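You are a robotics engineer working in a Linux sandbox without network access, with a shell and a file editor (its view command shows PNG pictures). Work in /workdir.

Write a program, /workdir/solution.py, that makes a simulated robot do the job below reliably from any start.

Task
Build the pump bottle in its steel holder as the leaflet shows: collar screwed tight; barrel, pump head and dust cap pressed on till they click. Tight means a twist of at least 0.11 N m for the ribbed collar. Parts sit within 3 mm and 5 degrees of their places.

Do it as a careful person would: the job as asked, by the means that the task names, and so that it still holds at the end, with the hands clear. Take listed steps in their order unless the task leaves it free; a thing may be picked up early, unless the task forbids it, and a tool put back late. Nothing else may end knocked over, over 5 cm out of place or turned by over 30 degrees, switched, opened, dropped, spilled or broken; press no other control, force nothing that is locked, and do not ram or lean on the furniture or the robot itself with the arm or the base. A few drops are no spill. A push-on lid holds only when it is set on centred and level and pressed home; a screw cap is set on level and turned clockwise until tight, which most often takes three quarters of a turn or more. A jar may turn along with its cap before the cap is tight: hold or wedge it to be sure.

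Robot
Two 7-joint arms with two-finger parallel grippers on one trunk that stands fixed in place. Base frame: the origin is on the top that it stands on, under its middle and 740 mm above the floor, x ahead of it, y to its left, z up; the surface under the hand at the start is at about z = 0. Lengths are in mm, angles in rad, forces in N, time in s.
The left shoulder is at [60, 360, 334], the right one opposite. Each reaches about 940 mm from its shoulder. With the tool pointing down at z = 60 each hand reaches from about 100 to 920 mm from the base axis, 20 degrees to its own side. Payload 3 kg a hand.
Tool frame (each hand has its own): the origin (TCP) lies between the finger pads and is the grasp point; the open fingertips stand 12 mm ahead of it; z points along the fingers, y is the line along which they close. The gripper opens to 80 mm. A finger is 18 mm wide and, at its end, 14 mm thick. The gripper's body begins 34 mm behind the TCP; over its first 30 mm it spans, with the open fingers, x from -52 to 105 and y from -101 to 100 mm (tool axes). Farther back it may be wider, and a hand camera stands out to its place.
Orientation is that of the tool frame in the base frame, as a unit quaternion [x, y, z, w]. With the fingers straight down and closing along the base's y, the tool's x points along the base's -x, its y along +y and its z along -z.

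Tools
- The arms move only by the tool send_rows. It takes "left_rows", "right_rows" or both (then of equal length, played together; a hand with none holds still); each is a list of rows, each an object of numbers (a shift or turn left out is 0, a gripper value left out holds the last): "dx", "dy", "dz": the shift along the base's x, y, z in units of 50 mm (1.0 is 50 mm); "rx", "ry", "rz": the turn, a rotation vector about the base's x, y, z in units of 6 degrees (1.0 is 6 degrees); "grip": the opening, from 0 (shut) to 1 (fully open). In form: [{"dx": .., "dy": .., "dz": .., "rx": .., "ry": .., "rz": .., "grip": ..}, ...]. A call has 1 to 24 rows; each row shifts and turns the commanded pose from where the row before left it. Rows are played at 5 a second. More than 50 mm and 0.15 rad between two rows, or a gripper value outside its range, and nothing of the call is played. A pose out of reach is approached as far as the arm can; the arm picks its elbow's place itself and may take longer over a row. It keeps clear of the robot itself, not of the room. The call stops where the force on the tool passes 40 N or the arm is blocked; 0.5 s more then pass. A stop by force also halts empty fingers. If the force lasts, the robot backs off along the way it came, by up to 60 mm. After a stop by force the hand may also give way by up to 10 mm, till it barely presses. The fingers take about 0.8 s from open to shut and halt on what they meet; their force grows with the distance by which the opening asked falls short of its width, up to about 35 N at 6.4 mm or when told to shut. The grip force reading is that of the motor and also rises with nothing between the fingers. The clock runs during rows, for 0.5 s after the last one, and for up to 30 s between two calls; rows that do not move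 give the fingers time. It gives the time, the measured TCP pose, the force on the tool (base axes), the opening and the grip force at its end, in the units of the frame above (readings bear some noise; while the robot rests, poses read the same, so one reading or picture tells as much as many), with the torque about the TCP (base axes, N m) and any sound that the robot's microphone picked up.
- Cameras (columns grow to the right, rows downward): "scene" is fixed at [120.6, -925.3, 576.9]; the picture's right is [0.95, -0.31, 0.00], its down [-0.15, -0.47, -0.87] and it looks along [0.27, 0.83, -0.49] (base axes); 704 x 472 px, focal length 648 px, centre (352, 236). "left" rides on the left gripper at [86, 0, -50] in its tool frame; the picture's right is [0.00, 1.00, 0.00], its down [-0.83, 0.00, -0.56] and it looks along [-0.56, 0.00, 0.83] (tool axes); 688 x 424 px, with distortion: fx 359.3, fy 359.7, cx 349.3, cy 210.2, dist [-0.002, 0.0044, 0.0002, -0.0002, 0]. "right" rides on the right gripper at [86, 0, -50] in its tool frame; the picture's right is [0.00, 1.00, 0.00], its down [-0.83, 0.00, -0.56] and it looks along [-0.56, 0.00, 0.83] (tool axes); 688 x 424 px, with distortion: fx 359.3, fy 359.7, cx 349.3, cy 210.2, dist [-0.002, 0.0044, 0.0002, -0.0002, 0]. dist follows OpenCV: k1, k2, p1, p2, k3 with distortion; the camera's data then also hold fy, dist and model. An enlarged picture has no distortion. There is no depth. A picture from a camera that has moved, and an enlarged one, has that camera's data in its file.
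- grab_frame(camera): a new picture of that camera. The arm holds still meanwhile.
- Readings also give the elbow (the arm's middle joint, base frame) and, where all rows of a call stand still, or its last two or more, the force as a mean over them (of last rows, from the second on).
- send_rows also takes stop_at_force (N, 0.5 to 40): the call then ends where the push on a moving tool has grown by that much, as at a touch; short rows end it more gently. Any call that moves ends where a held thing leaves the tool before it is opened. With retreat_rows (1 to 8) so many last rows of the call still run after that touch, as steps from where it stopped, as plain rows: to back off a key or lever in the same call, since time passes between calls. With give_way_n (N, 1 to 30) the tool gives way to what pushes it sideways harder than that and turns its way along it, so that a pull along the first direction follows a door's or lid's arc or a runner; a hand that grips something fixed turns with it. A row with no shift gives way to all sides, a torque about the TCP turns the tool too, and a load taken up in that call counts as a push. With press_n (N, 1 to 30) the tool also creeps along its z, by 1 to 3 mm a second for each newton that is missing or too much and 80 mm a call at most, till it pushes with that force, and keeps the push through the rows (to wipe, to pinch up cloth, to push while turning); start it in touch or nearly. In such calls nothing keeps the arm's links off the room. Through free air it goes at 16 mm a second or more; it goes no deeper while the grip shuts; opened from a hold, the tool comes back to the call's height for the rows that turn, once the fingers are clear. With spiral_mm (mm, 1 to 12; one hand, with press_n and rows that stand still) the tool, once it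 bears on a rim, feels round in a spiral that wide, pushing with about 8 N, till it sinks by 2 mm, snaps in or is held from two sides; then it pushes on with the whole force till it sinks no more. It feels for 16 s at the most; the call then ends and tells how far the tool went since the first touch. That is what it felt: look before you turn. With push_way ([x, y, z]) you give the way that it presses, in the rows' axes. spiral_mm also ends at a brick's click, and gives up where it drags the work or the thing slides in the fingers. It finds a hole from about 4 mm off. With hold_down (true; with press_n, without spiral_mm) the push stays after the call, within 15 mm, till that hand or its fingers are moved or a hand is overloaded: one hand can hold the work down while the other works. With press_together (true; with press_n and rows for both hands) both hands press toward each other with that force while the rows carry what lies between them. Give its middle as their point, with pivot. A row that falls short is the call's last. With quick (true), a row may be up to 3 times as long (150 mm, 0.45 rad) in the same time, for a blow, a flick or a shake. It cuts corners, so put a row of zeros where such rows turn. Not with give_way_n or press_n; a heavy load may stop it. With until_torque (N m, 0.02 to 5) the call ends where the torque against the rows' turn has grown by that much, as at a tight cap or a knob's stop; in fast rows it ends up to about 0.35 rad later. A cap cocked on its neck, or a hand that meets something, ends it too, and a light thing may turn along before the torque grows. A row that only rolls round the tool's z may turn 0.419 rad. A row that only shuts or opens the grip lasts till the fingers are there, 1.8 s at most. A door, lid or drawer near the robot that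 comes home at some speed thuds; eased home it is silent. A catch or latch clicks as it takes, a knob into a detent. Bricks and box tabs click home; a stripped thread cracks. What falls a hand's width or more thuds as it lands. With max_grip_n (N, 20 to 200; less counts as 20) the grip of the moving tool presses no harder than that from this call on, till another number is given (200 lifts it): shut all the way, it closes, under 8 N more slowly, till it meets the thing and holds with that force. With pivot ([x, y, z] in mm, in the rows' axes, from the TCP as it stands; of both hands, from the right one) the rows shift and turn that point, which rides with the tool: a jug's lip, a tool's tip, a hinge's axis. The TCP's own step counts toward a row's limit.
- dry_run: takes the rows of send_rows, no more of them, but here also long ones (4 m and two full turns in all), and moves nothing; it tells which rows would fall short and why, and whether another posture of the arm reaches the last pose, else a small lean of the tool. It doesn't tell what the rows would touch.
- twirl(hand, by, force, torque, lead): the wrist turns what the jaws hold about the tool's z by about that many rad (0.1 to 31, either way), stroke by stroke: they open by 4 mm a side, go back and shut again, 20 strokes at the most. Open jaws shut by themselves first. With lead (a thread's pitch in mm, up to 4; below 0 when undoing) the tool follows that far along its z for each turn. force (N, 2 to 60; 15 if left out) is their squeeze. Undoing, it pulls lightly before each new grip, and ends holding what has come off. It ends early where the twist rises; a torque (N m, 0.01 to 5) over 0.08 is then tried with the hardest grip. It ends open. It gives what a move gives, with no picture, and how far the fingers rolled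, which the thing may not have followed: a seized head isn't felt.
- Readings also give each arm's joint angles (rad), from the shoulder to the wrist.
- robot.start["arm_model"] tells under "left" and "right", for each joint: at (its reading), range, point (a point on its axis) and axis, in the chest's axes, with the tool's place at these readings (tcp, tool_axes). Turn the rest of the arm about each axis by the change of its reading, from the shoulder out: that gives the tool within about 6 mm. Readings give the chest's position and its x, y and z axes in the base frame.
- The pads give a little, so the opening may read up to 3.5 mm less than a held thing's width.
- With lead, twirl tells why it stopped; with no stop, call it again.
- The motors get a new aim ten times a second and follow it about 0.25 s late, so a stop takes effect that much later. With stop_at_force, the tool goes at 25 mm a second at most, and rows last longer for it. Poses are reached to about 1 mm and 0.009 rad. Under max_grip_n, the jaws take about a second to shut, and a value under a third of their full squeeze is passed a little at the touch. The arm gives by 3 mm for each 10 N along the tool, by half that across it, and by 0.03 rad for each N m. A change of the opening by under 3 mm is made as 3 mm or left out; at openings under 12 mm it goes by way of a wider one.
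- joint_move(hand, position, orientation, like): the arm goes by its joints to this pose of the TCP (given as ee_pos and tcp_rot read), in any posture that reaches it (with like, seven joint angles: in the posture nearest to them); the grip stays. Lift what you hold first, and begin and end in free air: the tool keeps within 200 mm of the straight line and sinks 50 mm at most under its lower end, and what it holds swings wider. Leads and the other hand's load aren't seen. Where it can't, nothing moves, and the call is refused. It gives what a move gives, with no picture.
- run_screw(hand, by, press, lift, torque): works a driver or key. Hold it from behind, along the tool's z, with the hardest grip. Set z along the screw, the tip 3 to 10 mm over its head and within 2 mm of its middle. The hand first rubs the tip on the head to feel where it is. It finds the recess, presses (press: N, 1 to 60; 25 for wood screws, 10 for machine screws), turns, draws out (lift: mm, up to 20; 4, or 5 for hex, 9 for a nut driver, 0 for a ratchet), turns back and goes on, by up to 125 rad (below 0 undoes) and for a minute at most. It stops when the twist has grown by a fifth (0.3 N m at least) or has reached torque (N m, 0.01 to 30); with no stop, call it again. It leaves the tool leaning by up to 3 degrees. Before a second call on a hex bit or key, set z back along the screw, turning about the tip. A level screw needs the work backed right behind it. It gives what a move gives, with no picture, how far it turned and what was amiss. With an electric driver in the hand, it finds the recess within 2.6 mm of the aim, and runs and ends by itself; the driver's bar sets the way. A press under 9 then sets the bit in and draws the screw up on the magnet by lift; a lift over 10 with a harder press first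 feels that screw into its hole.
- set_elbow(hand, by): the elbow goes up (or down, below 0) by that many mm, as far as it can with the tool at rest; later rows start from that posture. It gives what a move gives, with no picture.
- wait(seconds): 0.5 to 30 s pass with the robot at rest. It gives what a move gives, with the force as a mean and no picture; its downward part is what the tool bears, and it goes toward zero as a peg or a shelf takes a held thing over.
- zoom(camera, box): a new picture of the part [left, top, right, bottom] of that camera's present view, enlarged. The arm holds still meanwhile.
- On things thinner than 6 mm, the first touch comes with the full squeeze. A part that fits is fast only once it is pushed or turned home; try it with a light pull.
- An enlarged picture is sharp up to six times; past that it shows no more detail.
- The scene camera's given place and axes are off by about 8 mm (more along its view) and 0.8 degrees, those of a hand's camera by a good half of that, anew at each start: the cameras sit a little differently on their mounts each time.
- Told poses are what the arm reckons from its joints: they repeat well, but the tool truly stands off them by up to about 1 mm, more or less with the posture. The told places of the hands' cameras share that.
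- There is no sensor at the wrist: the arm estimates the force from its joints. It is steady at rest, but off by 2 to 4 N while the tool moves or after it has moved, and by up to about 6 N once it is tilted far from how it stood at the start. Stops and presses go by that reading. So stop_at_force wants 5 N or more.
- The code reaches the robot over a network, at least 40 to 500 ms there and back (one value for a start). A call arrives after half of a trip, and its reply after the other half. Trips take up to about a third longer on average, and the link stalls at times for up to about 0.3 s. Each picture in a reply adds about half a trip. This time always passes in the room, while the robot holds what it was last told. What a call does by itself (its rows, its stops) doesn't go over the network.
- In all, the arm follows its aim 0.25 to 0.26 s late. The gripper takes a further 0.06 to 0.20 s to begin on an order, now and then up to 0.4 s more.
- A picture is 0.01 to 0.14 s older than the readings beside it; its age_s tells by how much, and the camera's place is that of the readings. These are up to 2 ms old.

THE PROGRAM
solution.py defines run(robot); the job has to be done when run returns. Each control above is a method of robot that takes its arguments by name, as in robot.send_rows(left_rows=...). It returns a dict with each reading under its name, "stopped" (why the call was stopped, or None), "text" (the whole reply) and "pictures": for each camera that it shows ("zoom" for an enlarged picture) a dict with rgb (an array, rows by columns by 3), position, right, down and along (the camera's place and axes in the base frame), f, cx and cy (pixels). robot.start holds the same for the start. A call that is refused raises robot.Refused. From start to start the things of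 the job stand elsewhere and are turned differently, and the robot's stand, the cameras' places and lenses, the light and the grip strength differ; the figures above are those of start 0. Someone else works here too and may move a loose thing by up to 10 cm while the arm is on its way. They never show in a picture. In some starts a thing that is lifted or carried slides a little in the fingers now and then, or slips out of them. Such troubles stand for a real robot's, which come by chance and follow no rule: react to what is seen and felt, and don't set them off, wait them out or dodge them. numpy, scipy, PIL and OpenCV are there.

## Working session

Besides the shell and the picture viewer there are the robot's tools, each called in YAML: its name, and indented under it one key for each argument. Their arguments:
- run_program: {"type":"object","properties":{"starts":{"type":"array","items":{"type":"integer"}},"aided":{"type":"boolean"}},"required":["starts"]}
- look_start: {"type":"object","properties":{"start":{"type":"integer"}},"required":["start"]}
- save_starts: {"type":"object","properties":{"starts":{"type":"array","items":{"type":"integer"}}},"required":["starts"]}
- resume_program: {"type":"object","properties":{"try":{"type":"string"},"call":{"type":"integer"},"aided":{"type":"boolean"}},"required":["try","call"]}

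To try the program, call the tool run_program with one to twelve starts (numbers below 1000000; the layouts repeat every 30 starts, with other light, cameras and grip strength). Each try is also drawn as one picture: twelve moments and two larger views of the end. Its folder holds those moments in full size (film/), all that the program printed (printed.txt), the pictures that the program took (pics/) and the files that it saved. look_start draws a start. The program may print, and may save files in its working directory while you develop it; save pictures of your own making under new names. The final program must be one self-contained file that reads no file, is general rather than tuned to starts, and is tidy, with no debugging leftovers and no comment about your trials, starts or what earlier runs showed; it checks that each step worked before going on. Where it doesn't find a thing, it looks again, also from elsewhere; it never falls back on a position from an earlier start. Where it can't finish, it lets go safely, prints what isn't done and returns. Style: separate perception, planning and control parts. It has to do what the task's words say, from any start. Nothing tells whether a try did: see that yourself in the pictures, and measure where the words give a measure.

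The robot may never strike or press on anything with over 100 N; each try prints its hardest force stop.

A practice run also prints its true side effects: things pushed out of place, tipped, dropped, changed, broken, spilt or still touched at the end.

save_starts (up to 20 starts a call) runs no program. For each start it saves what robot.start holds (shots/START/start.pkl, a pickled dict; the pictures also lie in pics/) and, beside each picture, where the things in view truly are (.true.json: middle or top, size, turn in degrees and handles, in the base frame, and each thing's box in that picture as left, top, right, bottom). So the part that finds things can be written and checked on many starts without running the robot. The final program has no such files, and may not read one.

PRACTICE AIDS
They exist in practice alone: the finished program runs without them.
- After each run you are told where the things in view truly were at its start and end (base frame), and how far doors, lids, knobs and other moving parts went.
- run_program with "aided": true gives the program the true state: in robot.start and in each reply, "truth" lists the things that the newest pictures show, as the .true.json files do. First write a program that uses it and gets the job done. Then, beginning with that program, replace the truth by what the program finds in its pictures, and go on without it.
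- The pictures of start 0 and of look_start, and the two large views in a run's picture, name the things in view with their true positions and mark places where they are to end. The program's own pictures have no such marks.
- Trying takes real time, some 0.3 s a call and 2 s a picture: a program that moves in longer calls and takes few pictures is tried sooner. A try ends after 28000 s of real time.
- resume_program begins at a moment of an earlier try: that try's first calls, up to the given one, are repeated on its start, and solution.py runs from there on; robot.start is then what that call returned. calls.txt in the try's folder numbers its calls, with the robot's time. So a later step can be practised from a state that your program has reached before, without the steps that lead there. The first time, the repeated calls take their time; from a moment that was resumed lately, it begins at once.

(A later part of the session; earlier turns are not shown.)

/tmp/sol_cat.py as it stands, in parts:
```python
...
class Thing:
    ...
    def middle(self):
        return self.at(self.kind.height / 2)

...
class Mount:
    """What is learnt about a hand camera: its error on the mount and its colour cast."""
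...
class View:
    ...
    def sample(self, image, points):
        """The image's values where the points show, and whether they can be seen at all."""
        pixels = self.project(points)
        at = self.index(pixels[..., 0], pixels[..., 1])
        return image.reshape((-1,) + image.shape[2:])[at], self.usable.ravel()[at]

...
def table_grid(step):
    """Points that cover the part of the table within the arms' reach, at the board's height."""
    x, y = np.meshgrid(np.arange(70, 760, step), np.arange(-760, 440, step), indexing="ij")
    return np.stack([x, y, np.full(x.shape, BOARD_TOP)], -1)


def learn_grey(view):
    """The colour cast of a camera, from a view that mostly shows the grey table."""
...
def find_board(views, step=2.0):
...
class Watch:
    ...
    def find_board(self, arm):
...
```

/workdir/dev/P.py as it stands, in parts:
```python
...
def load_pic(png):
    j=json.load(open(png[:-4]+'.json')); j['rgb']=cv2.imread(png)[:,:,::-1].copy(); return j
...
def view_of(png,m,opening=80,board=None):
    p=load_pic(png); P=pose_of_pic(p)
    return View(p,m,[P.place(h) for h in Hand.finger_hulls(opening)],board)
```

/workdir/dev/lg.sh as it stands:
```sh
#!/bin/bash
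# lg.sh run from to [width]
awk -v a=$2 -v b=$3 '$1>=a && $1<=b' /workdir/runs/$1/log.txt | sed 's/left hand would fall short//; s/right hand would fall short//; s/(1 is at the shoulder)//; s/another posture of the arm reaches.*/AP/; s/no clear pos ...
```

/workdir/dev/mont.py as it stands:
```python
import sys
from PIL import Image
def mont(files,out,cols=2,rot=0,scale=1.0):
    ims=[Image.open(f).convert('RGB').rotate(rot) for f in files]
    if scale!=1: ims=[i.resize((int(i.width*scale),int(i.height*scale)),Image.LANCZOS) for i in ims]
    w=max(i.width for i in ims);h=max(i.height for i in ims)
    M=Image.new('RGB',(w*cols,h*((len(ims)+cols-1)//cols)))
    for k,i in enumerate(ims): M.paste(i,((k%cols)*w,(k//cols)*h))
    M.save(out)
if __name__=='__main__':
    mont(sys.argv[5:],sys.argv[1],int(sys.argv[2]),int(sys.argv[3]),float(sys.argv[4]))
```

```bash
cd /workdir && sed -n 390,760p src/30_control.py
```

```text
                self.world.things[kind] = seen
                return seen
        raise Setback(f"the {kind.name} is not where it was looked for")

    def still_there(self, arm, thing):
        """A last look from where the hand is: the pose of a part that has not moved, or None."""
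        view = arm.close_up(thing.middle, np.hypot(thing.kind.height / 2, thing.kind.radius) + 4)
        if arm.load is not None:
            view.hidden.append(arm.load.thing(arm.pose).skin())
        if view.sample(view.rgb, thing.skin())[1].mean() < 0.4:
            return thing
        finder = self.finders[thing.kind]
        seen = finder.slide([view], thing, 2.0)
        self.note("still", thing, seen, 0)
        if seen.score < 0.7 * thing.kind.least_score or np.linalg.norm(seen.base - thing.base) > 3:
            return None
        return seen

    def check_load(self, arm):
        """How the held part sits in the fingers."""
        pose = arm.pose
        held = arm.load.thing(pose)
        low = held.at(0.4 * min(held.kind.hold, held.kind.height))
        view = arm.close_up(low, np.hypot(held.kind.hold / 2, held.kind.radius) + 4)
        x, y, z = pose.axes.T
        finder = self.finders[held.kind]
        seen = finder.refine([view], held, (2.0 * x, 0.6 * y, 3.0 * z), (0.08 * np.cross(y, held.axis),))
        kept = finder.refine([view], held, 0.4 * pose.axes.T)
        self.note("load", held, seen, kept.score)
        if seen.score < 0.7 * held.kind.least_score:
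            raise Setback(f"the {held.kind.name} is not seen in the fingers as it was taken")
        if kept.score < 0.72 * seen.score:
            arm.load = Load.of(seen, pose)


class Builder:
    """Puts the bottle together."""
    ATTEMPTS = 10

    def __init__(self, robot):
        self.link, start = Link(robot), robot.start
        chest, chest_axes = np.array(start["chest position"]), np.array(start["chest axes"])
        chains = {side: Chain(start["arm_model"][side], chest, chest_axes) for side in SIDES}
        self.world = World([(chest + 600 * UP, 25.0)] + [(chain.shoulder + rise * UP, radius) for chain in chains.values()
                                              for rise, radius in ((90, 80.0), (-274, 100.0))])
        self.planners = {side: Planner(self.world, chain) for side, chain in chains.items()}
        self.arms = {side: Arm(self.link, side, planner) for side, planner in self.planners.items()}
        self.left, right = self.arms.values()
        self.left.other, right.other = right, self.left
        self.watch = Watch(self.world, self.arms)
        self.finished, self.faults = 0, []

    def build(self):
        setbacks, troubled = 0, True
        while self.finished < len(STEPS) and setbacks < self.ATTEMPTS:
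            try:
                if troubled:
                    self.take_stock(thorough=setbacks % 3 == 2)
                    troubled = False
                else:
                    self.install(STEPS[self.finished])
                    setbacks = 0
            except Setback as setback:
                print(f"Setback: {setback}.")
                setbacks, troubled = setbacks + 1, True
        self.let_go()
        for arm in self.arms.values():
            with suppress(Setback):
                arm.park()
        self.faults += [f"the {kind.name} is not in place" for kind in STEPS[self.finished:]]
        print("Not done: " + "; ".join(self.faults) + "." if self.faults else "The bottle is built.")

    def let_go(self):
        """Puts down whatever is held, if need be right where it is, and frees the hands."""
        for arm in sorted(self.arms.values(), key=lambda arm: -arm.pose.position[2]):
            with suppress(Setback):
                if arm.load is not None:
                    arm.rise(40)
            with suppress(Setback):
                if arm.load is not None:
                    self.put_down(arm, arm.planner.free_spots(arm.load.kind, arm.pose.position))
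            with suppress(Setback):
                if arm.load is not None:
                    arm.feel(-arm.load.thing(arm.pose).skin()[:, 2].min() * UP, step=4.0, force=8.0)
            with suppress(Setback):
                arm.release(min(arm.opening + 12, FULL_OPENING))
                if arm.pose.position[2] < 200:
                    arm.rise(110)

    def take_stock(self, thorough):
        """Looks at everything anew, and at how far the bottle has got."""
        world = self.world
        self.let_go()
        views, before = self.watch.survey(thorough), world.mounted
        self.watch.inspect_bottle()
        count = len(world.mounted)
        if count < len(before):
            self.watch.find_parts(views, thorough)
        sound = count == 0 or count <= self.finished and world.seat_gap(world.stack[-1]) < SEATED
        self.finished = count if sound else count - 1

    def install(self, kind):
        if kind not in self.world.mounted:
            self.fetch(kind)
            self.set_on(kind)
        if kind is COLLAR:
            self.run_down(force=25, beyond=90)
            self.tighten()
        elif kind.rest:
            self.press_home(kind)
        if self.watch.seat_gap(kind) > SEATED:
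            raise Setback(f"the {kind.name} is not seen in its place")
        self.finished += 1
        print(f"The {kind.name} is in place.")

    # ---- taking parts up and putting them down

    def take_over(self, arm):
        """Makes one arm the one that works."""
        arm.other.park()
        if not arm.calibrated:
            self.watch.calibrate(arm)

    def fetch(self, kind):
        """Ends with the part hanging straight down from the left hand."""
        world, left, shunned = self.world, self.left, None
        if kind not in world.things:
            raise Setback(f"the {kind.name} is not to be seen")
        for _ in range(6):
            self.take_over(left)
            with suppress(NoWay):
                self.watch.locate(left, kind)
            thing = world.things[kind]
            grasp = self.pick(left, thing, left.planner.top_grasps(thing, left.pose, shunned) if thing.lean < 5 else [])
            if grasp is None:
                self.transfer(thing)
                shunned = None
            elif left.opening < kind.width + (-0.2 if kind is HEAD else 1.5):
                return left.rise(25)
            else:
                # The pads are on the head's nozzle, or the part has keeled over.
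                shunned, world.things[kind] = left.pose.yaw, thing
                left.release(grasp.opening)
                left.rise(60)
        raise Setback(f"the {kind.name} cannot be taken from above")

    def pick(self, arm, thing, grasps):
        """Closes the hand on a part by the first grasp that there is a way to."""
        kind = thing.kind
        for grasp in islice(grasps, 16):
            hover = grasp.pose.moved(max(thing.skin()[:, 2].max() + 35 - grasp.pose.position[2], 45) * UP)
            arm.grip(grasp.opening)
            if not arm.travel(hover, [grasp.pose, grasp.pose.moved(130 * UP)]):
                continue
            if self.watch.still_there(arm, thing) is None:
                raise Setback(f"the {kind.name} has moved")
            arm.line_up(hover.position - 16 * UP, 0.8)
            if arm.feel((grasp.pose.position[2] - arm.pose.position[2]) * UP, 4.0, 8.0) > 2.5:
                raise Setback(f"the fingers met something beside the {kind.name}")
            arm.grip(0)
            if not kind.least_width - 4 < arm.opening < kind.girth + 4:
                raise Setback(f"the fingers did not close on the {kind.name}")
            arm.load = Load.of(thing, arm.pose)
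            arm.load.base[1] = arm.load.axis[1] = 0.0
            del self.world.things[kind]
            return grasp
        return None

    def transfer(self, thing):
        """Brings a part to a free spot near the left arm, and stands it up if that can be done."""
        spots = self.left.planner.free_spots(thing.kind, thing.middle)
        for side, righting in choose_carriers(self.planners, thing, spots):
            arm = self.arms[side]
            self.take_over(arm)
            seen = thing if arm is self.left else self.watch.locate(arm, thing.kind)
            options = list(arm.planner.transfers(seen, arm.pose, spots, righting))
            grasp = self.pick(arm, seen, [grasp for grasp, _ in options])
            if grasp is not None:
                arm.rise(30)
                return self.put_down(arm, spots, next(lean for g, lean in options if g is grasp))
        raise Setback(f"the {thing.kind.name} cannot be reached")

    def put_down(self, arm, spots, lean=0.0):
        """Puts the held part on one of the spots; where it meets something early, on another one."""
        kind, retries = arm.load.kind, 2
        for low, spot in product((False, True), spots):
            poses = (pose for pose in islice(arm.planner.landings(arm.load, [spot], arm.pose, lean), 6)
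                     if abs(lean) < 45 or self.left.planner.can_right(arm.load.thing(pose), spots))
            pose = next((pose for pose in poses if arm.travel(pose.moved(50 * UP), [pose], low)), None)
            if pose is None:
                continue
            arm.feel(pose.moved(9 * UP).position - arm.pose.position, step=5.0, force=9.0)
            if arm.feel_down(TCP, pose.position[2]) > 12 and retries:
                retries -= 1
                arm.rise(40)
                continue
            thing = arm.load.thing(pose)
            arm.release(kind.girth + 12)
            self.world.things[kind] = thing if thing.lean > 45 else Thing(kind, np.r_[thing.base[:2], BOARD_TOP])
            self.watch.candidates.pop(kind, None)
            return arm.rise(max(thing.skin()[:, 2].max() + 35 - arm.pose.position[2], 40))
        raise Setback(f"there is no room to put the {kind.name} down")

    # ---- at the bottle

    def set_on(self, kind):
        """Lowers the held part onto the bottle until it rests there, and lets it go."""
        world, arm = self.world, self.left
        below, goal = world.stack[-1], world.seated(kind, loose=True).base
        entry = np.r_[goal[:2], max(thing.at(thing.kind.height)[2] for thing in world.stack) + 3]
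        hover = entry + 50 * UP
        yaws = arm.planner.bottle_yaws(arm.load, goal, arm.pose)
        if not any(arm.travel(arm.load.carrier(hover, yaw), [arm.load.carrier(goal, yaw)]) for yaw in yaws):
            raise Setback("there is no way to the bottle")
        yaw = arm.pose.yaw
        world.reached = max(world.reached, world.mounted + (kind,), key=len)
        for _ in range(3):
            if self.watch.still_there(arm, below) is None:
                raise Setback("the bottle has moved")
            self.watch.check_load(arm)
            arm.move(arm.load.carrier(entry + 20 * UP, yaw), step=12)
            arm.line_up(entry, 0.4, arm.load.base)
            gap = arm.feel_down(arm.load.base, goal[2])
            self.watch.note("gap", gap, arm.pose.place(arm.load.base) - goal)
            if gap > 2.5:
                arm.press(10, spiral_mm=3)
                arm.press(2, rows=8)
                gap = arm.pose.place(arm.load.base)[2] - goal[2]
                self.watch.note("gap after spiral", gap, arm.pose.place(arm.load.base) - goal)
            if gap <= 2.5:
                placed = arm.pose.place(arm.load.base)
                arm.release(kind.width + 14)
                world.mount(Thing(kind, np.r_[(placed if level_distance(placed, goal) > 1.5 else goal)[:2], goal[2]]))
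                return arm.rise(kind.height - kind.hold + FINGERTIP + 15)
            arm.move(arm.pose.at_height(arm.load.carrier(hover, yaw).position[2]), step=10)
        raise Setback(f"the {kind.name} does not go on")

    def go_over(self, point):
        """Brings the left hand, fingers down, to a point over the bottle."""
        arm = self.left
        if level_distance(arm.pose.position, point) < 5 and abs(arm.pose.tilt) < 5:
            arm.move(Pose(point, arm.pose.yaw), step=12)
        else:
            arm.travel_to_any(Pose(point, arm.pose.yaw + turn) for turn in (0, 60, -60, 120, -120))

    def press_home(self, kind):
        """Presses on the part's top with the shut fingers until it clicks."""
        arm, top = self.left, self.world.seated(kind, loose=True).at(kind.height + FINGERTIP)
        self.go_over(top + 20 * UP)
        arm.grip(0)
        arm.line_up(top + 5 * UP, 0.6)
        gap = arm.feel_down(TCP, top[2] - kind.rest)
        self.watch.note("press gap", gap)
        if gap > kind.rest + 3.5:
            raise Setback(f"the {kind.name} stands too high to be pressed")
        for force in (14, 20, 25, 30, 30):
            reply = arm.press(force, rows=8)
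            self.watch.note("press", force, arm.pose.position - top, arm.read("force"), reply.get("heard"))
            if "snap" in reply.get("heard", ""):
                break
        arm.rise(40)

    def run_down(self, force, beyond):
        """Turns the collar down its thread, and on by `beyond` degrees. Pressing on it keeps the
        bottle from turning along."""
        arm, world = self.left, self.world
        seat, opening = world.seated(COLLAR).base, COLLAR.girth + 14
        left = 360 * (world.things[COLLAR].base[2] - seat[2]) / THREAD_PITCH + beyond
        least, most = arm.planner.widest_arc(seat + COLLAR.hold * UP, opening)
        arm.grip(opening)
        arm.travel_to_any(Pose(seat + (COLLAR.hold + 45) * UP, yaw) for yaw in np.linspace(most, least, 5))
        arm.line_up(seat + (COLLAR.hold + 28) * UP, 0.6)
        for _ in range(16):
            if left < 5:
                break
            arm.move(arm.pose, arm.pose.turned(arm.free_turn(most - arm.pose.yaw)))
            grasp = seat + (COLLAR.hold + 2 + THREAD_PITCH * max(left - beyond, 0) / 360) * UP
            if arm.feel(grasp - arm.pose.position, step=4.0, force=8.0) > 3:
                raise Setback("the fingers met something beside the collar")
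            stroke = arm.free_turn(-min(left, arm.pose.yaw - least))
            arm.grip(0)
            arm.press(force)
            count = int(abs(stroke) / 8) + 1
            arm.play([{"rz": stroke / count / 6}] * count, press_n=force)
            self.watch.note("stroke", stroke, arm.pose.position, arm.read("force"))
            arm.press(2, rows=8)
            arm.grip(opening)
            left += stroke
        arm.rise(50)
        if self.watch.seat_gap(COLLAR) > SEATED:
            raise Setback("the collar has not gone down its thread")

    def tighten(self):
        """Turns the collar while the other hand holds the barrel, until both feel it tight."""
        for hold, turn in plan_tightening(self.planners):
            holder, turner = self.arms[hold.side], self.arms[turn.side]
            turner.park()
            try:
                tight = (self.enter(holder, hold, HOLDING_OPENING, shut=True)
                         and self.enter(turner, turn, COLLAR.girth + 14, shut=False)
                         and self.wind_up(holder, turner))
            finally:
                self.leave(turner, turn, COLLAR.girth + 14)
                self.leave(holder, hold, HOLDING_OPENING)
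            if tight:
                return
        self.take_over(self.left)
        self.run_down(force=28, beyond=120)
        self.faults.append("the collar is screwed down, but its twist could not be measured")

    def enter(self, arm, stance, opening, shut):
        """Brings a hand round the bottle; tells whether it got there."""
        grasp, near, *far = stance.way
        arm.grip(opening)
        try:
            arm.swing(stance.way[-1], stance.posture)
        except Setback:
            return False
        if not arm.can_follow(stance.way[::-1] + ([] if shut else [grasp.turned(-STROKE)])):
            return False
        arm.move(*far[::-1], step=15)
        for pose in (near, grasp):
            if arm.feel(pose.position - arm.pose.position, step=5.0, force=9.0) > 3:
                return False
        if shut:
            arm.grip(0)
        return not shut or abs(arm.opening - BARREL.width) < 3.5

    def leave(self, arm, stance, opening):
        if level_distance(arm.pose.position, stance.way[0].position) < 60:
            arm.grip(opening)
            onward = [pose for pose in stance.way if pose.position[2] > arm.pose.position[2] + 5]
            if onward:
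                arm.move(*onward, step=15)
        arm.park()

    def wind_up(self, holder, turner):
        """Turns the collar in small steps until the twist shows in both hands."""
        def twists():
            return np.array([turner.read("torque")[2], -holder.read("torque")[2]])

        start = turner.pose
        for _ in range(30):
            turner.grip(0)
            rest = np.mean([twists() for _ in range(3) if turner.play([STILL])], 0)
            felt = []
            for _ in range(int(STROKE)):
                turner.play([{"rz": -1 / 6}])
                felt.append(twists() - rest)
                self.watch.note("twist", felt[-1], turner.read("force"), holder.read("force"))
                if (felt[-1] > (2 * TIGHT, 3 * TIGHT)).all():
                    return True
            if np.mean(felt[-6:], 0).min() > 1.8 * TIGHT:
                return True
            turner.grip(COLLAR.girth + 14)
            turner.move(start)
        return False


def run(robot):
    Builder(robot).build()
```

```bash
cd /workdir && ls runs | tail -20 && grep -n 'Setback\|^--\|!!' runs/043_start29/out.txt | head -30 && ls runs/043_start29/pics | head -20 && cat dev/P.py | head -60
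```

```text
038_start10
038_start11
038_start15
038_start19
038_start21
038_start4
038_start6
038_start8
039_start6
040_start16
041_start6
042_start16
043_start10
043_start11
043_start23
043_start24
043_start26
043_start28
043_start29
043_start46
3:Setback: the left arm finds no way round.
5:-- foot call 38 clock 66.7 real 118
10:Setback: the foot has moved.
12:-- foot call 78 clock 105.1 real 169
21:-- piston call 115 clock 160.7 real 212
29:-- barrel call 159 clock 210.5 real 261
37:Setback: the right hand finds no way.
39:Setback: the left arm finds no way round.
42:-- barrel call 285 clock 384.8 real 412
61:-- pump call 375 clock 517.4 real 551
69:-- collar call 410 clock 558.9 real 589
98:-- head call 530 clock 758.4 real 924
109:-- cap call 578 clock 816.5 real 995
000_left.json
000_left.png
000_right.json
000_right.png
000_scene.json
000_scene.png
006_left.json
006_left.png
014_left.json
014_left.png
017_left.json
017_left.png
021_left.json
021_left.png
024_left.json
024_left.png
028_left.json
028_left.png
031_left.json
031_left.png
import sys,pickle,glob,time
src=''.join(open('/workdir/src/'+f).read() for f in sorted(__import__('os').listdir('/workdir/src')) if f.endswith('.py'))
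import types
M=types.ModuleType('sol'); sys.modules['sol']=M; open('/tmp/sol_cat.py','w').write(src); exec(compile(src,'/tmp/sol_cat.py','exec'),M.__dict__)
globals().update({k:v for k,v in M.__dict__.items() if not k.startswith('__')})
np.set_printoptions(precision=2,suppress=True,linewidth=200)
NAMES={'steel bottle holder':HOLDER,'bottle foot':FOOT,'piston':PISTON,'frosted barrel':BARREL,'pump':PUMP,'ribbed collar':COLLAR,'pump head':HEAD,'dust cap':CAP}
def fingers(state,h):
    P=np.array(state[h+'_ee_pos']); Q=Rotation.from_quat(state[h+'_tcp_rot']).as_matrix(); o=state[h+'_opening']/2; out=[]
    for s in(-1,1):
        out.append(np.array([[x,s*(o+y),z] for x in(-11,11) for y in(-1,16) for z in(-7,14)])@Q.T+P)
        out.append(np.array([[x,s*(o+y),z] for x in(-12,12) for y,z in((6,0),(17,0),(10,-34),(30,-34),(30,-20))])@Q.T+P)
    return out
def draw(view,things,s=1,fd={}):
    im=cv2.resize(view.rgb[:,:,::-1],None,fx=s,fy=s,interpolation=cv2.INTER_CUBIC)
    for t in things:
        F=fd.get(t.kind) or fd.setdefault(t.kind,Finder(t.kind))
        u,v,d,w=F.fine.trace(view,t.base[None],t.axis[None])
        for a,b,c in zip(u[0],v[0],w[0]):
            if c>0 and abs(a)<5000 and abs(b)<5000: cv2.circle(im,(int(((a+.5)*s-.5)*4),int(((b+.5)*s-.5)*4)),3,(0,255,0),-1,cv2.LINE_AA,2)
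    return im
import json
def load_pic(png):
    j=json.load(open(png[:-4]+'.json')); j['rgb']=cv2.imread(png)[:,:,::-1].copy(); return j
def pose_of_pic(p):
    A=np.array([p['right'],p['down'],p['along']]); u,_,v=np.linalg.svd(A); A=u@v
    axes=A.T@CAMERA_AXES
    u,_,v=np.linalg.svd(axes); axes=u@v
    return Pose.of(np.array(p['position'])-axes@CAMERA_PLACE,axes)
def view_of(png,m,opening=80,board=None):
    p=load_pic(png); P=pose_of_pic(p)
    return View(p,m,[P.place(h) for h in Hand.finger_hulls(opening)],board)
```

```bash
cd /workdir/dev && cat > t_board.py <<'E'
from P import *
import os
for d in sorted(glob.glob('../runs/0*_start*')):
    fs=sorted(f for f in glob.glob(d+'/pics/*_left.png') if not f.endswith('000_left.png'))
    if not fs: continue
    p=load_pic(fs[0])
    if abs(p['position'][2]-480)>120 or int(os.path.basename(fs[0])[:3])>25: continue
    m=Mount(); v=view_of(fs[0],m); m.grey=learn_grey(v)
    b=find_board([v])
    tint,seen=v.sample(v.tint,table_grid(4.0)); rgb,_=v.sample(v.rgb,table_grid(4.0))
    t=tint[seen]; c=rgb[seen]; w=(t[:,1]<-0.06)&(t[:,0]>-0.05)
    print(os.path.basename(d),os.path.basename(fs[0]),m.grey,'wood',np.median(t[w],0),np.median(c[w],0),'table',np.median(c[~w],0),None if b is None else (b.middle.round(),b.half.round()))
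E
python t_board.py 2>&1 | awk '!s[substr($1,5)]++' | head -60
```

```text
006_start22 005_left.png [0.03 0.01] wood [ 0.12 -0.19] [215. 187. 156.] table [188. 183. 185.] (array([ 294., -128.,    9.]), array([281., 137.]))
023_start30 004_left.png [-0.01 -0.04] wood [ 0.11 -0.18] [236. 211. 168.] table [198. 199. 190.] (array([ 383., -220.,    9.]), array([277., 136.]))
023_start32 004_left.png [-0.01 -0.02] wood [ 0.11 -0.18] [222. 200. 163.] table [190. 192. 187.] (array([ 385., -129.,    9.]), array([281., 136.]))
023_start37 004_left.png [-0.05  0.02] wood [ 0.12 -0.18] [233. 215. 183.] table [190. 199. 203.] (array([ 384., -216.,    9.]), array([277., 135.]))
023_start48 004_left.png [-0.   -0.03] wood [ 0.12 -0.18] [200. 178. 144.] table [169. 169. 164.] (array([ 389., -169.,    9.]), array([282., 136.]))
024_start33 003_left.png [-0.02  0.  ] wood [ 0.12 -0.18] [198. 177. 147.] table [167. 169. 169.] (array([ 394., -220.,    9.]), array([285., 139.]))
024_start35 004_left.png [ 0.02 -0.03] wood [ 0.12 -0.18] [212.5 186.  152. ] table [167. 164. 159.] (array([286., -68.,   9.]), array([279., 135.]))
024_start39 003_left.png [-0.    0.04] wood [ 0.13 -0.18] [225. 199. 171.] table [184. 185. 191.] (array([ 388., -222.,    9.]), array([283., 137.]))
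024_start41 003_left.png [-0.   -0.03] wood [ 0.12 -0.18] [204. 181. 147.] table [183. 182. 176.] (array([ 339., -219.,    9.]), array([279., 135.]))
024_start43 004_left.png [ 0.01 -0.04] wood [ 0.12 -0.18] [204. 180. 145.] table [176. 174. 167.] (array([ 393., -216.,    9.]), array([277., 135.]))
024_start50 004_left.png [ 0.01 -0.02] wood [ 0.12 -0.18] [211. 185. 153.] table [176. 174. 171.] (array([ 329., -169.,    9.]), array([280., 136.]))
024_start55 003_left.png [-0.06  0.02] wood [ 0.13 -0.19] [237. 220. 186.] table [202. 214. 220.] (array([ 377., -324.,    9.]), array([281., 136.]))
024_start56 004_left.png [ 0.01 -0.02] wood [ 0.12 -0.18] [195. 172. 141.] table [166. 163. 157.] (array([ 287., -119.,    9.]), array([278., 135.]))
029_start0 007_left.png [-0.03 -0.01] wood [ 0.12 -0.18] [227. 207. 172.] table [193. 198. 196.] (array([ 392., -216.,    9.]), array([277., 135.]))
029_start112 012_left.png [ 0.   -0.02] wood [ 0.12 -0.18] [209. 185. 151.] table [174. 173. 168.] (array([ 281., -123.,    9.]), array([284., 138.]))
029_start16 011_left.png [-0.02  0.03] wood [ 0.11 -0.16] [195. 178. 155.] table [146. 149. 152.] (array([292., -75.,   9.]), array([279., 135.]))
029_start2 011_left.png [-0.04  0.03] wood [ 0.12 -0.18] [207.  191.5 165. ] table [170. 176. 182.] (array([ 386., -117.,    9.]), array([278., 135.]))
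031_start12 011_left.png [-0.03  0.01] wood [ 0.12 -0.18] [212. 194. 162.] table [173. 179. 181.] (array([ 336., -278.,    9.]), array([281., 137.]))
031_start18 009_left.png [-0.02  0.02] wood [ 0.12 -0.18] [182. 166. 142.] table [155. 159. 162.] (array([ 391., -176.,    9.]), array([278., 136.]))
031_start5 010_left.png [ 0.01 -0.  ] wood [ 0.08 -0.18] [249. 221. 187.] table [194. 192. 191.] (array([287., -68.,   9.]), array([285., 138.]))
031_start7 009_left.png [-0.04  0.07] wood [ 0.12 -0.18] [186. 170. 152.] table [162. 168. 181.] (array([ 388., -227.,    9.]), array([282., 137.]))
031_start82 009_left.png [-0.01  0.03] wood [ 0.11 -0.16] [207. 186. 161.] table [165. 166. 170.] (array([ 284., -124.,    9.]), array([277., 135.]))
031_start9 011_left.png [ 0.   -0.02] wood [ 0.1  -0.18] [252. 225. 184.] table [213. 212. 207.] (array([ 388., -219.,    9.]), array([278., 135.]))
032_start13 008_left.png [-0.03  0.02] wood [ 0.12 -0.18] [210. 191. 163.] table [178. 183. 187.] (array([ 393., -223.,    9.]), array([284., 138.]))
032_start14 008_left.png [-0.01  0.02] wood [ 0.12 -0.17] [176. 158. 135.] table [141. 141. 145.] (array([ 286., -165.,    9.]), array([278., 135.]))
032_start25 008_left.png [ 0.07 -0.04] wood [ 0.12 -0.19] [187. 154. 123.] table [158. 146. 140.] (array([ 379., -319.,    9.]), array([280., 136.]))
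032_start27 006_left.png [-0.03  0.01] wood [ 0.12 -0.18] [202. 184. 156.] table [172. 178. 180.] (array([ 384., -221.,    9.]), array([282., 136.]))
037_start1 006_left.png [-0.01 -0.  ] wood [ 0.12 -0.18] [213. 190. 158.] table [182. 182. 181.] (array([ 284., -221.,    9.]), array([280., 135.]))
037_start17 006_left.png [ 0. -0.] wood [ 0.12 -0.17] [202. 178. 148.] table [168. 168. 168.] (array([ 336., -231.,    9.]), array([278., 135.]))
037_start20 006_left.png [ 0.   -0.02] wood [ 0.12 -0.18] [213. 188. 154.] table [181. 180. 176.] (array([ 336., -166.,    9.]), array([275., 133.]))
037_start3 006_left.png [-0.01  0.  ] wood [ 0.11 -0.18] [230. 208. 173.] table [191. 194. 194.] (array([ 396., -225.,    9.]), array([282., 137.]))
038_start10 006_left.png [ 0.01 -0.01] wood [ 0.11 -0.18] [230. 201. 168.] table [192. 189. 188.] (array([ 286., -118.,    9.]), array([281., 135.]))
038_start11 008_left.png [0.   0.01] wood [ 0.12 -0.18] [234. 206. 173.] table [196. 195. 196.] (array([ 334., -215.,    9.]), array([274., 133.]))
038_start15 008_left.png [-0.04  0.02] wood [ 0.12 -0.18] [224. 205. 174.] table [186. 195. 200.] (array([ 380., -270.,    9.]), array([279., 135.]))
038_start19 008_left.png [-0.06  0.04] wood [ 0.12 -0.18] [226. 214. 185.] table [190. 201. 208.] (array([ 386., -123.,    9.]), array([278., 135.]))
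038_start21 006_left.png [ 0.03 -0.03] wood [ 0.12 -0.18] [189. 163. 133.] table [164. 158. 153.] (array([ 334., -169.,    9.]), array([279., 136.]))
038_start4 011_left.png [-0.02  0.01] wood [ 0.12 -0.18] [207. 189. 159.] table [173. 176. 178.] (array([ 376., -117.,    9.]), array([277., 135.]))
038_start6 007_left.png [-0.02  0.01] wood [ 0.11 -0.16] [191. 175. 149.] table [153. 157. 158.] (array([ 288., -127.,    9.]), array([275., 133.]))
038_start8 010_left.png [-0.07  0.04] wood [ 0.12 -0.17] [213. 202. 175.] table [177. 189. 196.] (array([391., -73.,   9.]), array([283., 137.]))
043_start23 008_left.png [0.   0.07] wood [ 0.12 -0.17] [191. 170. 153.] table [156. 155. 165.] (array([ 335., -163.,    9.]), array([276., 134.]))
043_start24 006_left.png [-0.01 -0.02] wood [ 0.11 -0.18] [196. 176. 145.] table [164. 165. 162.] (array([ 388., -124.,    9.]), array([279., 136.]))
043_start26 011_left.png [-0.03  0.03] wood [ 0.11 -0.15] [199. 185. 161.] table [155. 159. 163.] (array([ 281., -123.,    9.]), array([279., 136.]))
043_start28 009_left.png [0.01 0.01] wood [ 0.11 -0.17] [217. 192. 163.] table [183. 180. 182.] (array([ 390., -125.,    9.]), array([282., 137.]))
043_start29 006_left.png [ 0.02 -0.03] wood [ 0.03 -0.17] [254. 241. 195.] table [231. 227. 220.] None
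043_start46 011_left.png [ 0.03 -0.02] wood [ 0.1  -0.18] [222. 193. 158.] table [178. 173. 169.] (array([285., -80.,   9.]), array([271., 132.]))
```

```bash
cd /workdir/dev && cat > t_clip.py <<'E'
import glob,cv2,numpy as np,os,json
for d in sorted(glob.glob('../runs/04[3]_start*')+glob.glob('../runs/038_start*')):
    out=[]
    for f in sorted(glob.glob(d+'/pics/*.png')):
        im=cv2.imread(f); c=(im[...,2]>=250).mean()
        if c>0.12: out.append('%s:%.2f/%.2f'%(os.path.basename(f)[:-4],c,(im[...,1]>=250).mean()))
    print(os.path.basename(d),len(glob.glob(d+'/pics/*.png')),' '.join(out[:14]),len(out))
E
python t_clip.py; cd ..; dev/lg.sh 043_start29 1 18 150; python dev/mont.py /tmp/m.png 3 0 0.6 runs/043_start29/pics/{006,014,017,021,024,028}_left.png
```

```text
038_start10 71 086_zoom:0.14/0.07 380_zoom:0.43/0.01 529_zoom:0.34/0.02 3
038_start11 94 274_zoom:0.30/0.00 307_zoom:0.34/0.04 434_zoom:0.15/0.00 569_zoom:0.15/0.00 4
038_start15 116 037_zoom:0.21/0.10 150_zoom:0.17/0.08 293_zoom:0.14/0.13 3
038_start19 71  0
038_start21 74  0
038_start4 83  0
038_start6 79  0
038_start8 104  0
043_start10 77 043_zoom:0.15/0.09 085_zoom:0.20/0.08 089_zoom:0.13/0.04 092_zoom:0.23/0.00 113_zoom:0.16/0.06 412_zoom:0.19/0.01 521_zoom:0.26/0.04 576_zoom:0.17/0.05 8
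043_start11 80 561_zoom:0.17/0.02 562_zoom:0.17/0.02 2
043_start23 94  0
043_start24 94 331_zoom:0.16/0.05 1
043_start26 71  0
043_start28 68  0
043_start29 104 000_left:0.28/0.19 006_left:0.29/0.15 014_left:0.16/0.01 017_left:0.51/0.37 021_left:0.35/0.08 024_left:0.35/0.15 028_left:0.31/0.04 031_left:0.45/0.18 035_left:0.48/0.35 039_zoom:0.28/0.04 043_zoom:0.47/0.32 047_zoom:0.45/0.19 050_zoom:0.16/0.15 054_zoom:0.81/0.27 86
043_start46 83 025_left:0.32/0.04 110_zoom:0.13/0.02 267_zoom:0.13/0.02 273_zoom:0.36/0.00 4
1   joint_move right 0 [ 307.9 -675.3 377. ] -41.9 0.3 0.0 [-1.5, 1.5, 1.6] 80.0 q-0.9,-0.5,-0.0,2.4,-0.0,1.2,-0.2
2   joint_move right 0 [ 72.3 -800.5 400.2] -83.5 -0.2 -0.0 [-0.5, 0.6, 0.6] 80.0 q-1.5,-0.4,-0.0,2.3,-0.0,1.2,-0.1
3   joint_move right 0 [-215. -753.6 419.8] -125.0 0.2 0.2 [-0.2, -0.1, 0.6] 80.0 q-2.2,-0.3,0.0,2.1,0.0,1.3,-0.0
4   joint_move left 0 [ 329.4 -169.7 479.6] -0.2 24.7 0.2 [0.6, -0.5, -0.5] 80.0 q0.9,0.3,0.1,1.3,0.3,1.8,1.0
5   grab_frame left 0 [ 329.4 -169.7 479.6] -0.2 24.7 0.2 [0.6, -0.5, -0.5] 80.0
5   REFUSED left [ 330. -420. 480.] [1. 0.84 0.43 0.6 0. 1.79 0.82] joint_move was refused: it found no way there; nothing moved
5   REFUSED left [ 216. -290. 471.] [1.16 0.62 0.12 0.82 0.29 1.89 1.15] joint_move was refused: it found no way there; nothing moved
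6   joint_move left 0 [ 319.5 -146. 307.2] -10.3 30.1 28.0 [-0.5, -0.4, 0.3] 80.0 q1.1,0.6,-0.1,1.3,0.2,2.0,1.0
6   REFUSED left [ 330. -420. 480.] [1. 0.84 0.43 0.6 0. 1.79 0.82] joint_move was refused: it found no way there; nothing moved
6   REFUSED left [ 221. -268. 454.] [1.25 0.62 0.05 0.82 0.11 1.98 1.12] joint_move was refused: it found no way there; nothing moved
7   joint_move left 0 [ 330.6 -169.9 480.2] 0.1 25.1 0.2 [0.8, 0.3, 0.0] 80.0 q0.9,0.3,0.0,1.3,0.4,1.8,1.0
8   grab_frame left 0 [ 330.6 -169.9 480.2] 0.1 25.1 0.2 [0.8, 0.3, 0.0] 80.0
9   dry_run left 6 [ 330.6 -169.9 480.2] 0.1 25.1 0.2 [0.8, 0.3, 0.0] 80.0
10   sr left 6 [318.1 -60.6 315.7] -0.1 14.9 -0.1 [0.2, -0.2, -1.1] 80.0 q0.9,-0.1,0.0,2.2,0.2,1.2,0.8
11   grab_frame left 0 [318.1 -60.6 315.7] -0.1 14.9 -0.1 [0.2, -0.2, -1.1] 80.0
12   dry_run left 7 [318.1 -60.6 315.7] -0.1 14.9 -0.1 [0.2, -0.2, -1.1] 80.0
13   sr left 8 [ 315. -340.4 316.5] -0.1 14.9 0.1 [-0.3, -1.2, -1.7] 80.0 q1.1,0.8,0.2,0.9,0.1,1.6,1.2
14   grab_frame left 0 [ 315. -340.4 316.5] -0.1 14.9 0.1 [-0.3, -1.2, -1.7] 80.0
15   dry_run left 8 [ 315. -340.4 316.5] -0.1 14.9 0.1 [-0.3, -1.2, -1.7] 80.0
16   sr left 12 [ 353.2 -223.4 290.4] -79.9 -0.0 -0.4 [-0.7, 0.5, -0.8] 80.0 q0.9,0.4,0.2,1.7,-0.1,1.1,-0.2
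17   grab_frame left 0 [ 353.2 -223.4 290.4] -79.9 -0.0 -0.4 [-0.7, 0.5, -0.8] 80.0
18   dry_run left 5 [ 353.2 -223.4 290.4] -79.9 -0.0 -0.4 [-0.7, 0.5, -0.8] 80.0
```

View /tmp/m.png

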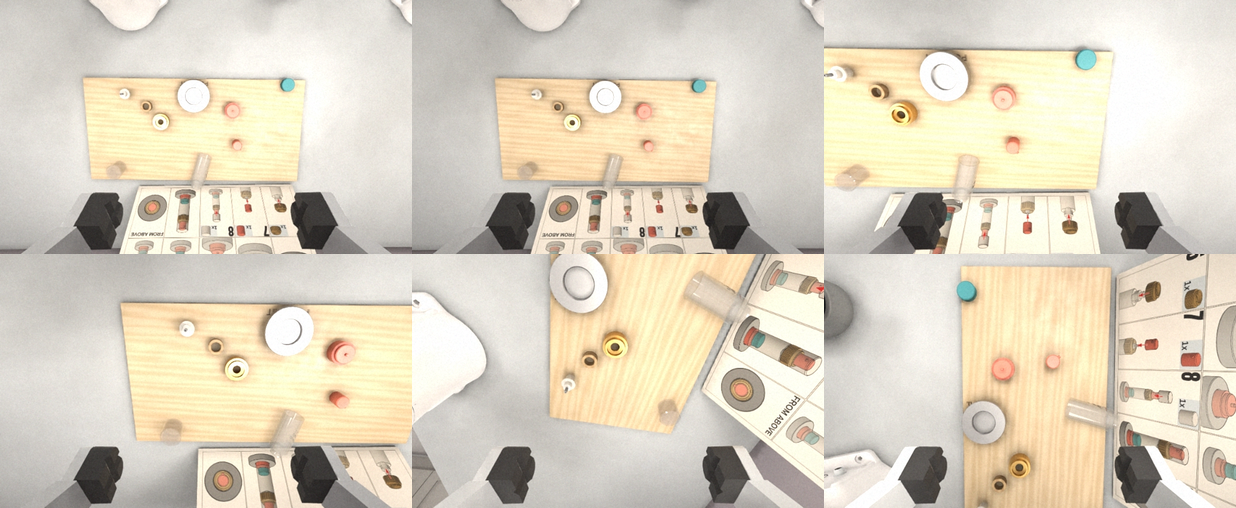

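```bash
cd /workdir && for d in runs/03[78]_* runs/043_*; do grep -B1 'gap after spiral' $d/out.txt | sed "s|^|$(basename $d) |"; done | head -40; for d in runs/03[78]_* runs/043_*; do echo "$(basename $d): $(grep -c Setback $d/out.txt) $(grep Setback $d/out.txt | sed 's/Setback: //' | tr '\n' ' ')"; done
```

```text
037_start17     521 gap 3.7985628364716604 [-0.57 -0.39  3.8 ]
037_start17     523 gap after spiral 0.49837578299172947 [ 1.76 -1.26  0.5 ]
037_start9     75 gap 5.999714180816561 [ 0.25 -0.63  6.  ]
037_start9     77 gap after spiral -0.20052395499175546 [-0.24 -0.49 -0.2 ]
037_start9 --
037_start9     414 gap 7.2000617690489435 [-0.06 -0.56  7.2 ]
037_start9     416 gap after spiral 0.699998486863123 [-0.61 -2.31  0.7 ]
038_start10     64 gap 5.90038855483974 [-0.06  0.17  5.9 ]
038_start10     66 gap after spiral -0.09917879976664778 [ 0.27 -0.38 -0.1 ]
038_start11     67 gap 2.599190141317319 [-0.06 -0.33  2.6 ]
038_start11     69 gap after spiral 2.1991564928051055 [-0.28 -3.15  2.2 ]
038_start11 --
038_start11     348 gap 8.303631721445996 [-0.07 -0.49  8.3 ]
038_start11     350 gap after spiral 0.40223595134054335 [ 0.33 -0.32  0.4 ]
038_start4     68 gap 6.199736370118238 [ 0.07 -0.19  6.2 ]
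038_start4     70 gap after spiral 0.30016572617391546 [-0.39  0.6   0.3 ]
038_start4 --
038_start4     306 gap 7.599976737497414 [ 0.82 -0.79  7.6 ]
038_start4     308 gap after spiral 0.6994761627673256 [ 3.04 -0.49  0.7 ]
043_start23    yaws 336 [-146.0, 124.0, -11.0, 230.0, -200.0]
043_start23     337 gap after spiral -0.299880679138127 [ 0.31 -0.91 -0.3 ]
043_start24    yaws 301 [-108.0, -73.0, -15.0, 284.0, -124.0]
043_start24     302 gap after spiral 0.20055502227771171 [ 0.96 -1.3   0.2 ]
043_start28    yaws 71 [-137.0, 178.0, 173.0, 331.0, -135.0]
043_start28     72 gap after spiral -0.29951920735025794 [ 3.64  0.05 -0.3 ]
037_start1: 6 the foot has moved. the barrel has left the fingers. the left hand met something: stopped in row 2 (left hand): the held thing left the tool; the commanded pose is now the measured one. the barrel has left the fingers. the collar has left the fingers. the cap has left the fingers. 
037_start14: 0 
037_start16: 0 
037_start17: 0 
037_start20: 3 the left hand met something: stopped in row 2 (left hand): the held thing left the tool; the commanded pose is now the measured one. the left hand met something: stopped in row 2 (left hand): the held thing left the tool; the commanded pose is now the measured one. the cap has left the fingers. 
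037_start27: 1 the barrel has left the fingers. 
037_start3: 0 
037_start9: 1 the barrel has moved. 
038_start10: 0 
038_start11: 1 the barrel has moved. 
038_start15: 2 the piston has left the fingers. the cap has left the fingers. 
038_start19: 0 
038_start21: 0 
038_start4: 1 the barrel has moved. 
038_start6: 0 
038_start8: 3 the piston has left the fingers. the piston has left the fingers. the pump has moved. 
043_start10: 0 
043_start11: 0 
043_start23: 1 the barrel is not where it was looked for. 
043_start24: 2 the collar has moved. the head is not seen in its place. 
043_start26: 0 
043_start28: 0 
043_start29: 4 the left arm finds no way round. the foot has moved. the right hand finds no way. the left arm finds no way round. 
043_start46: 1 the pump is not where it was looked for. 
```

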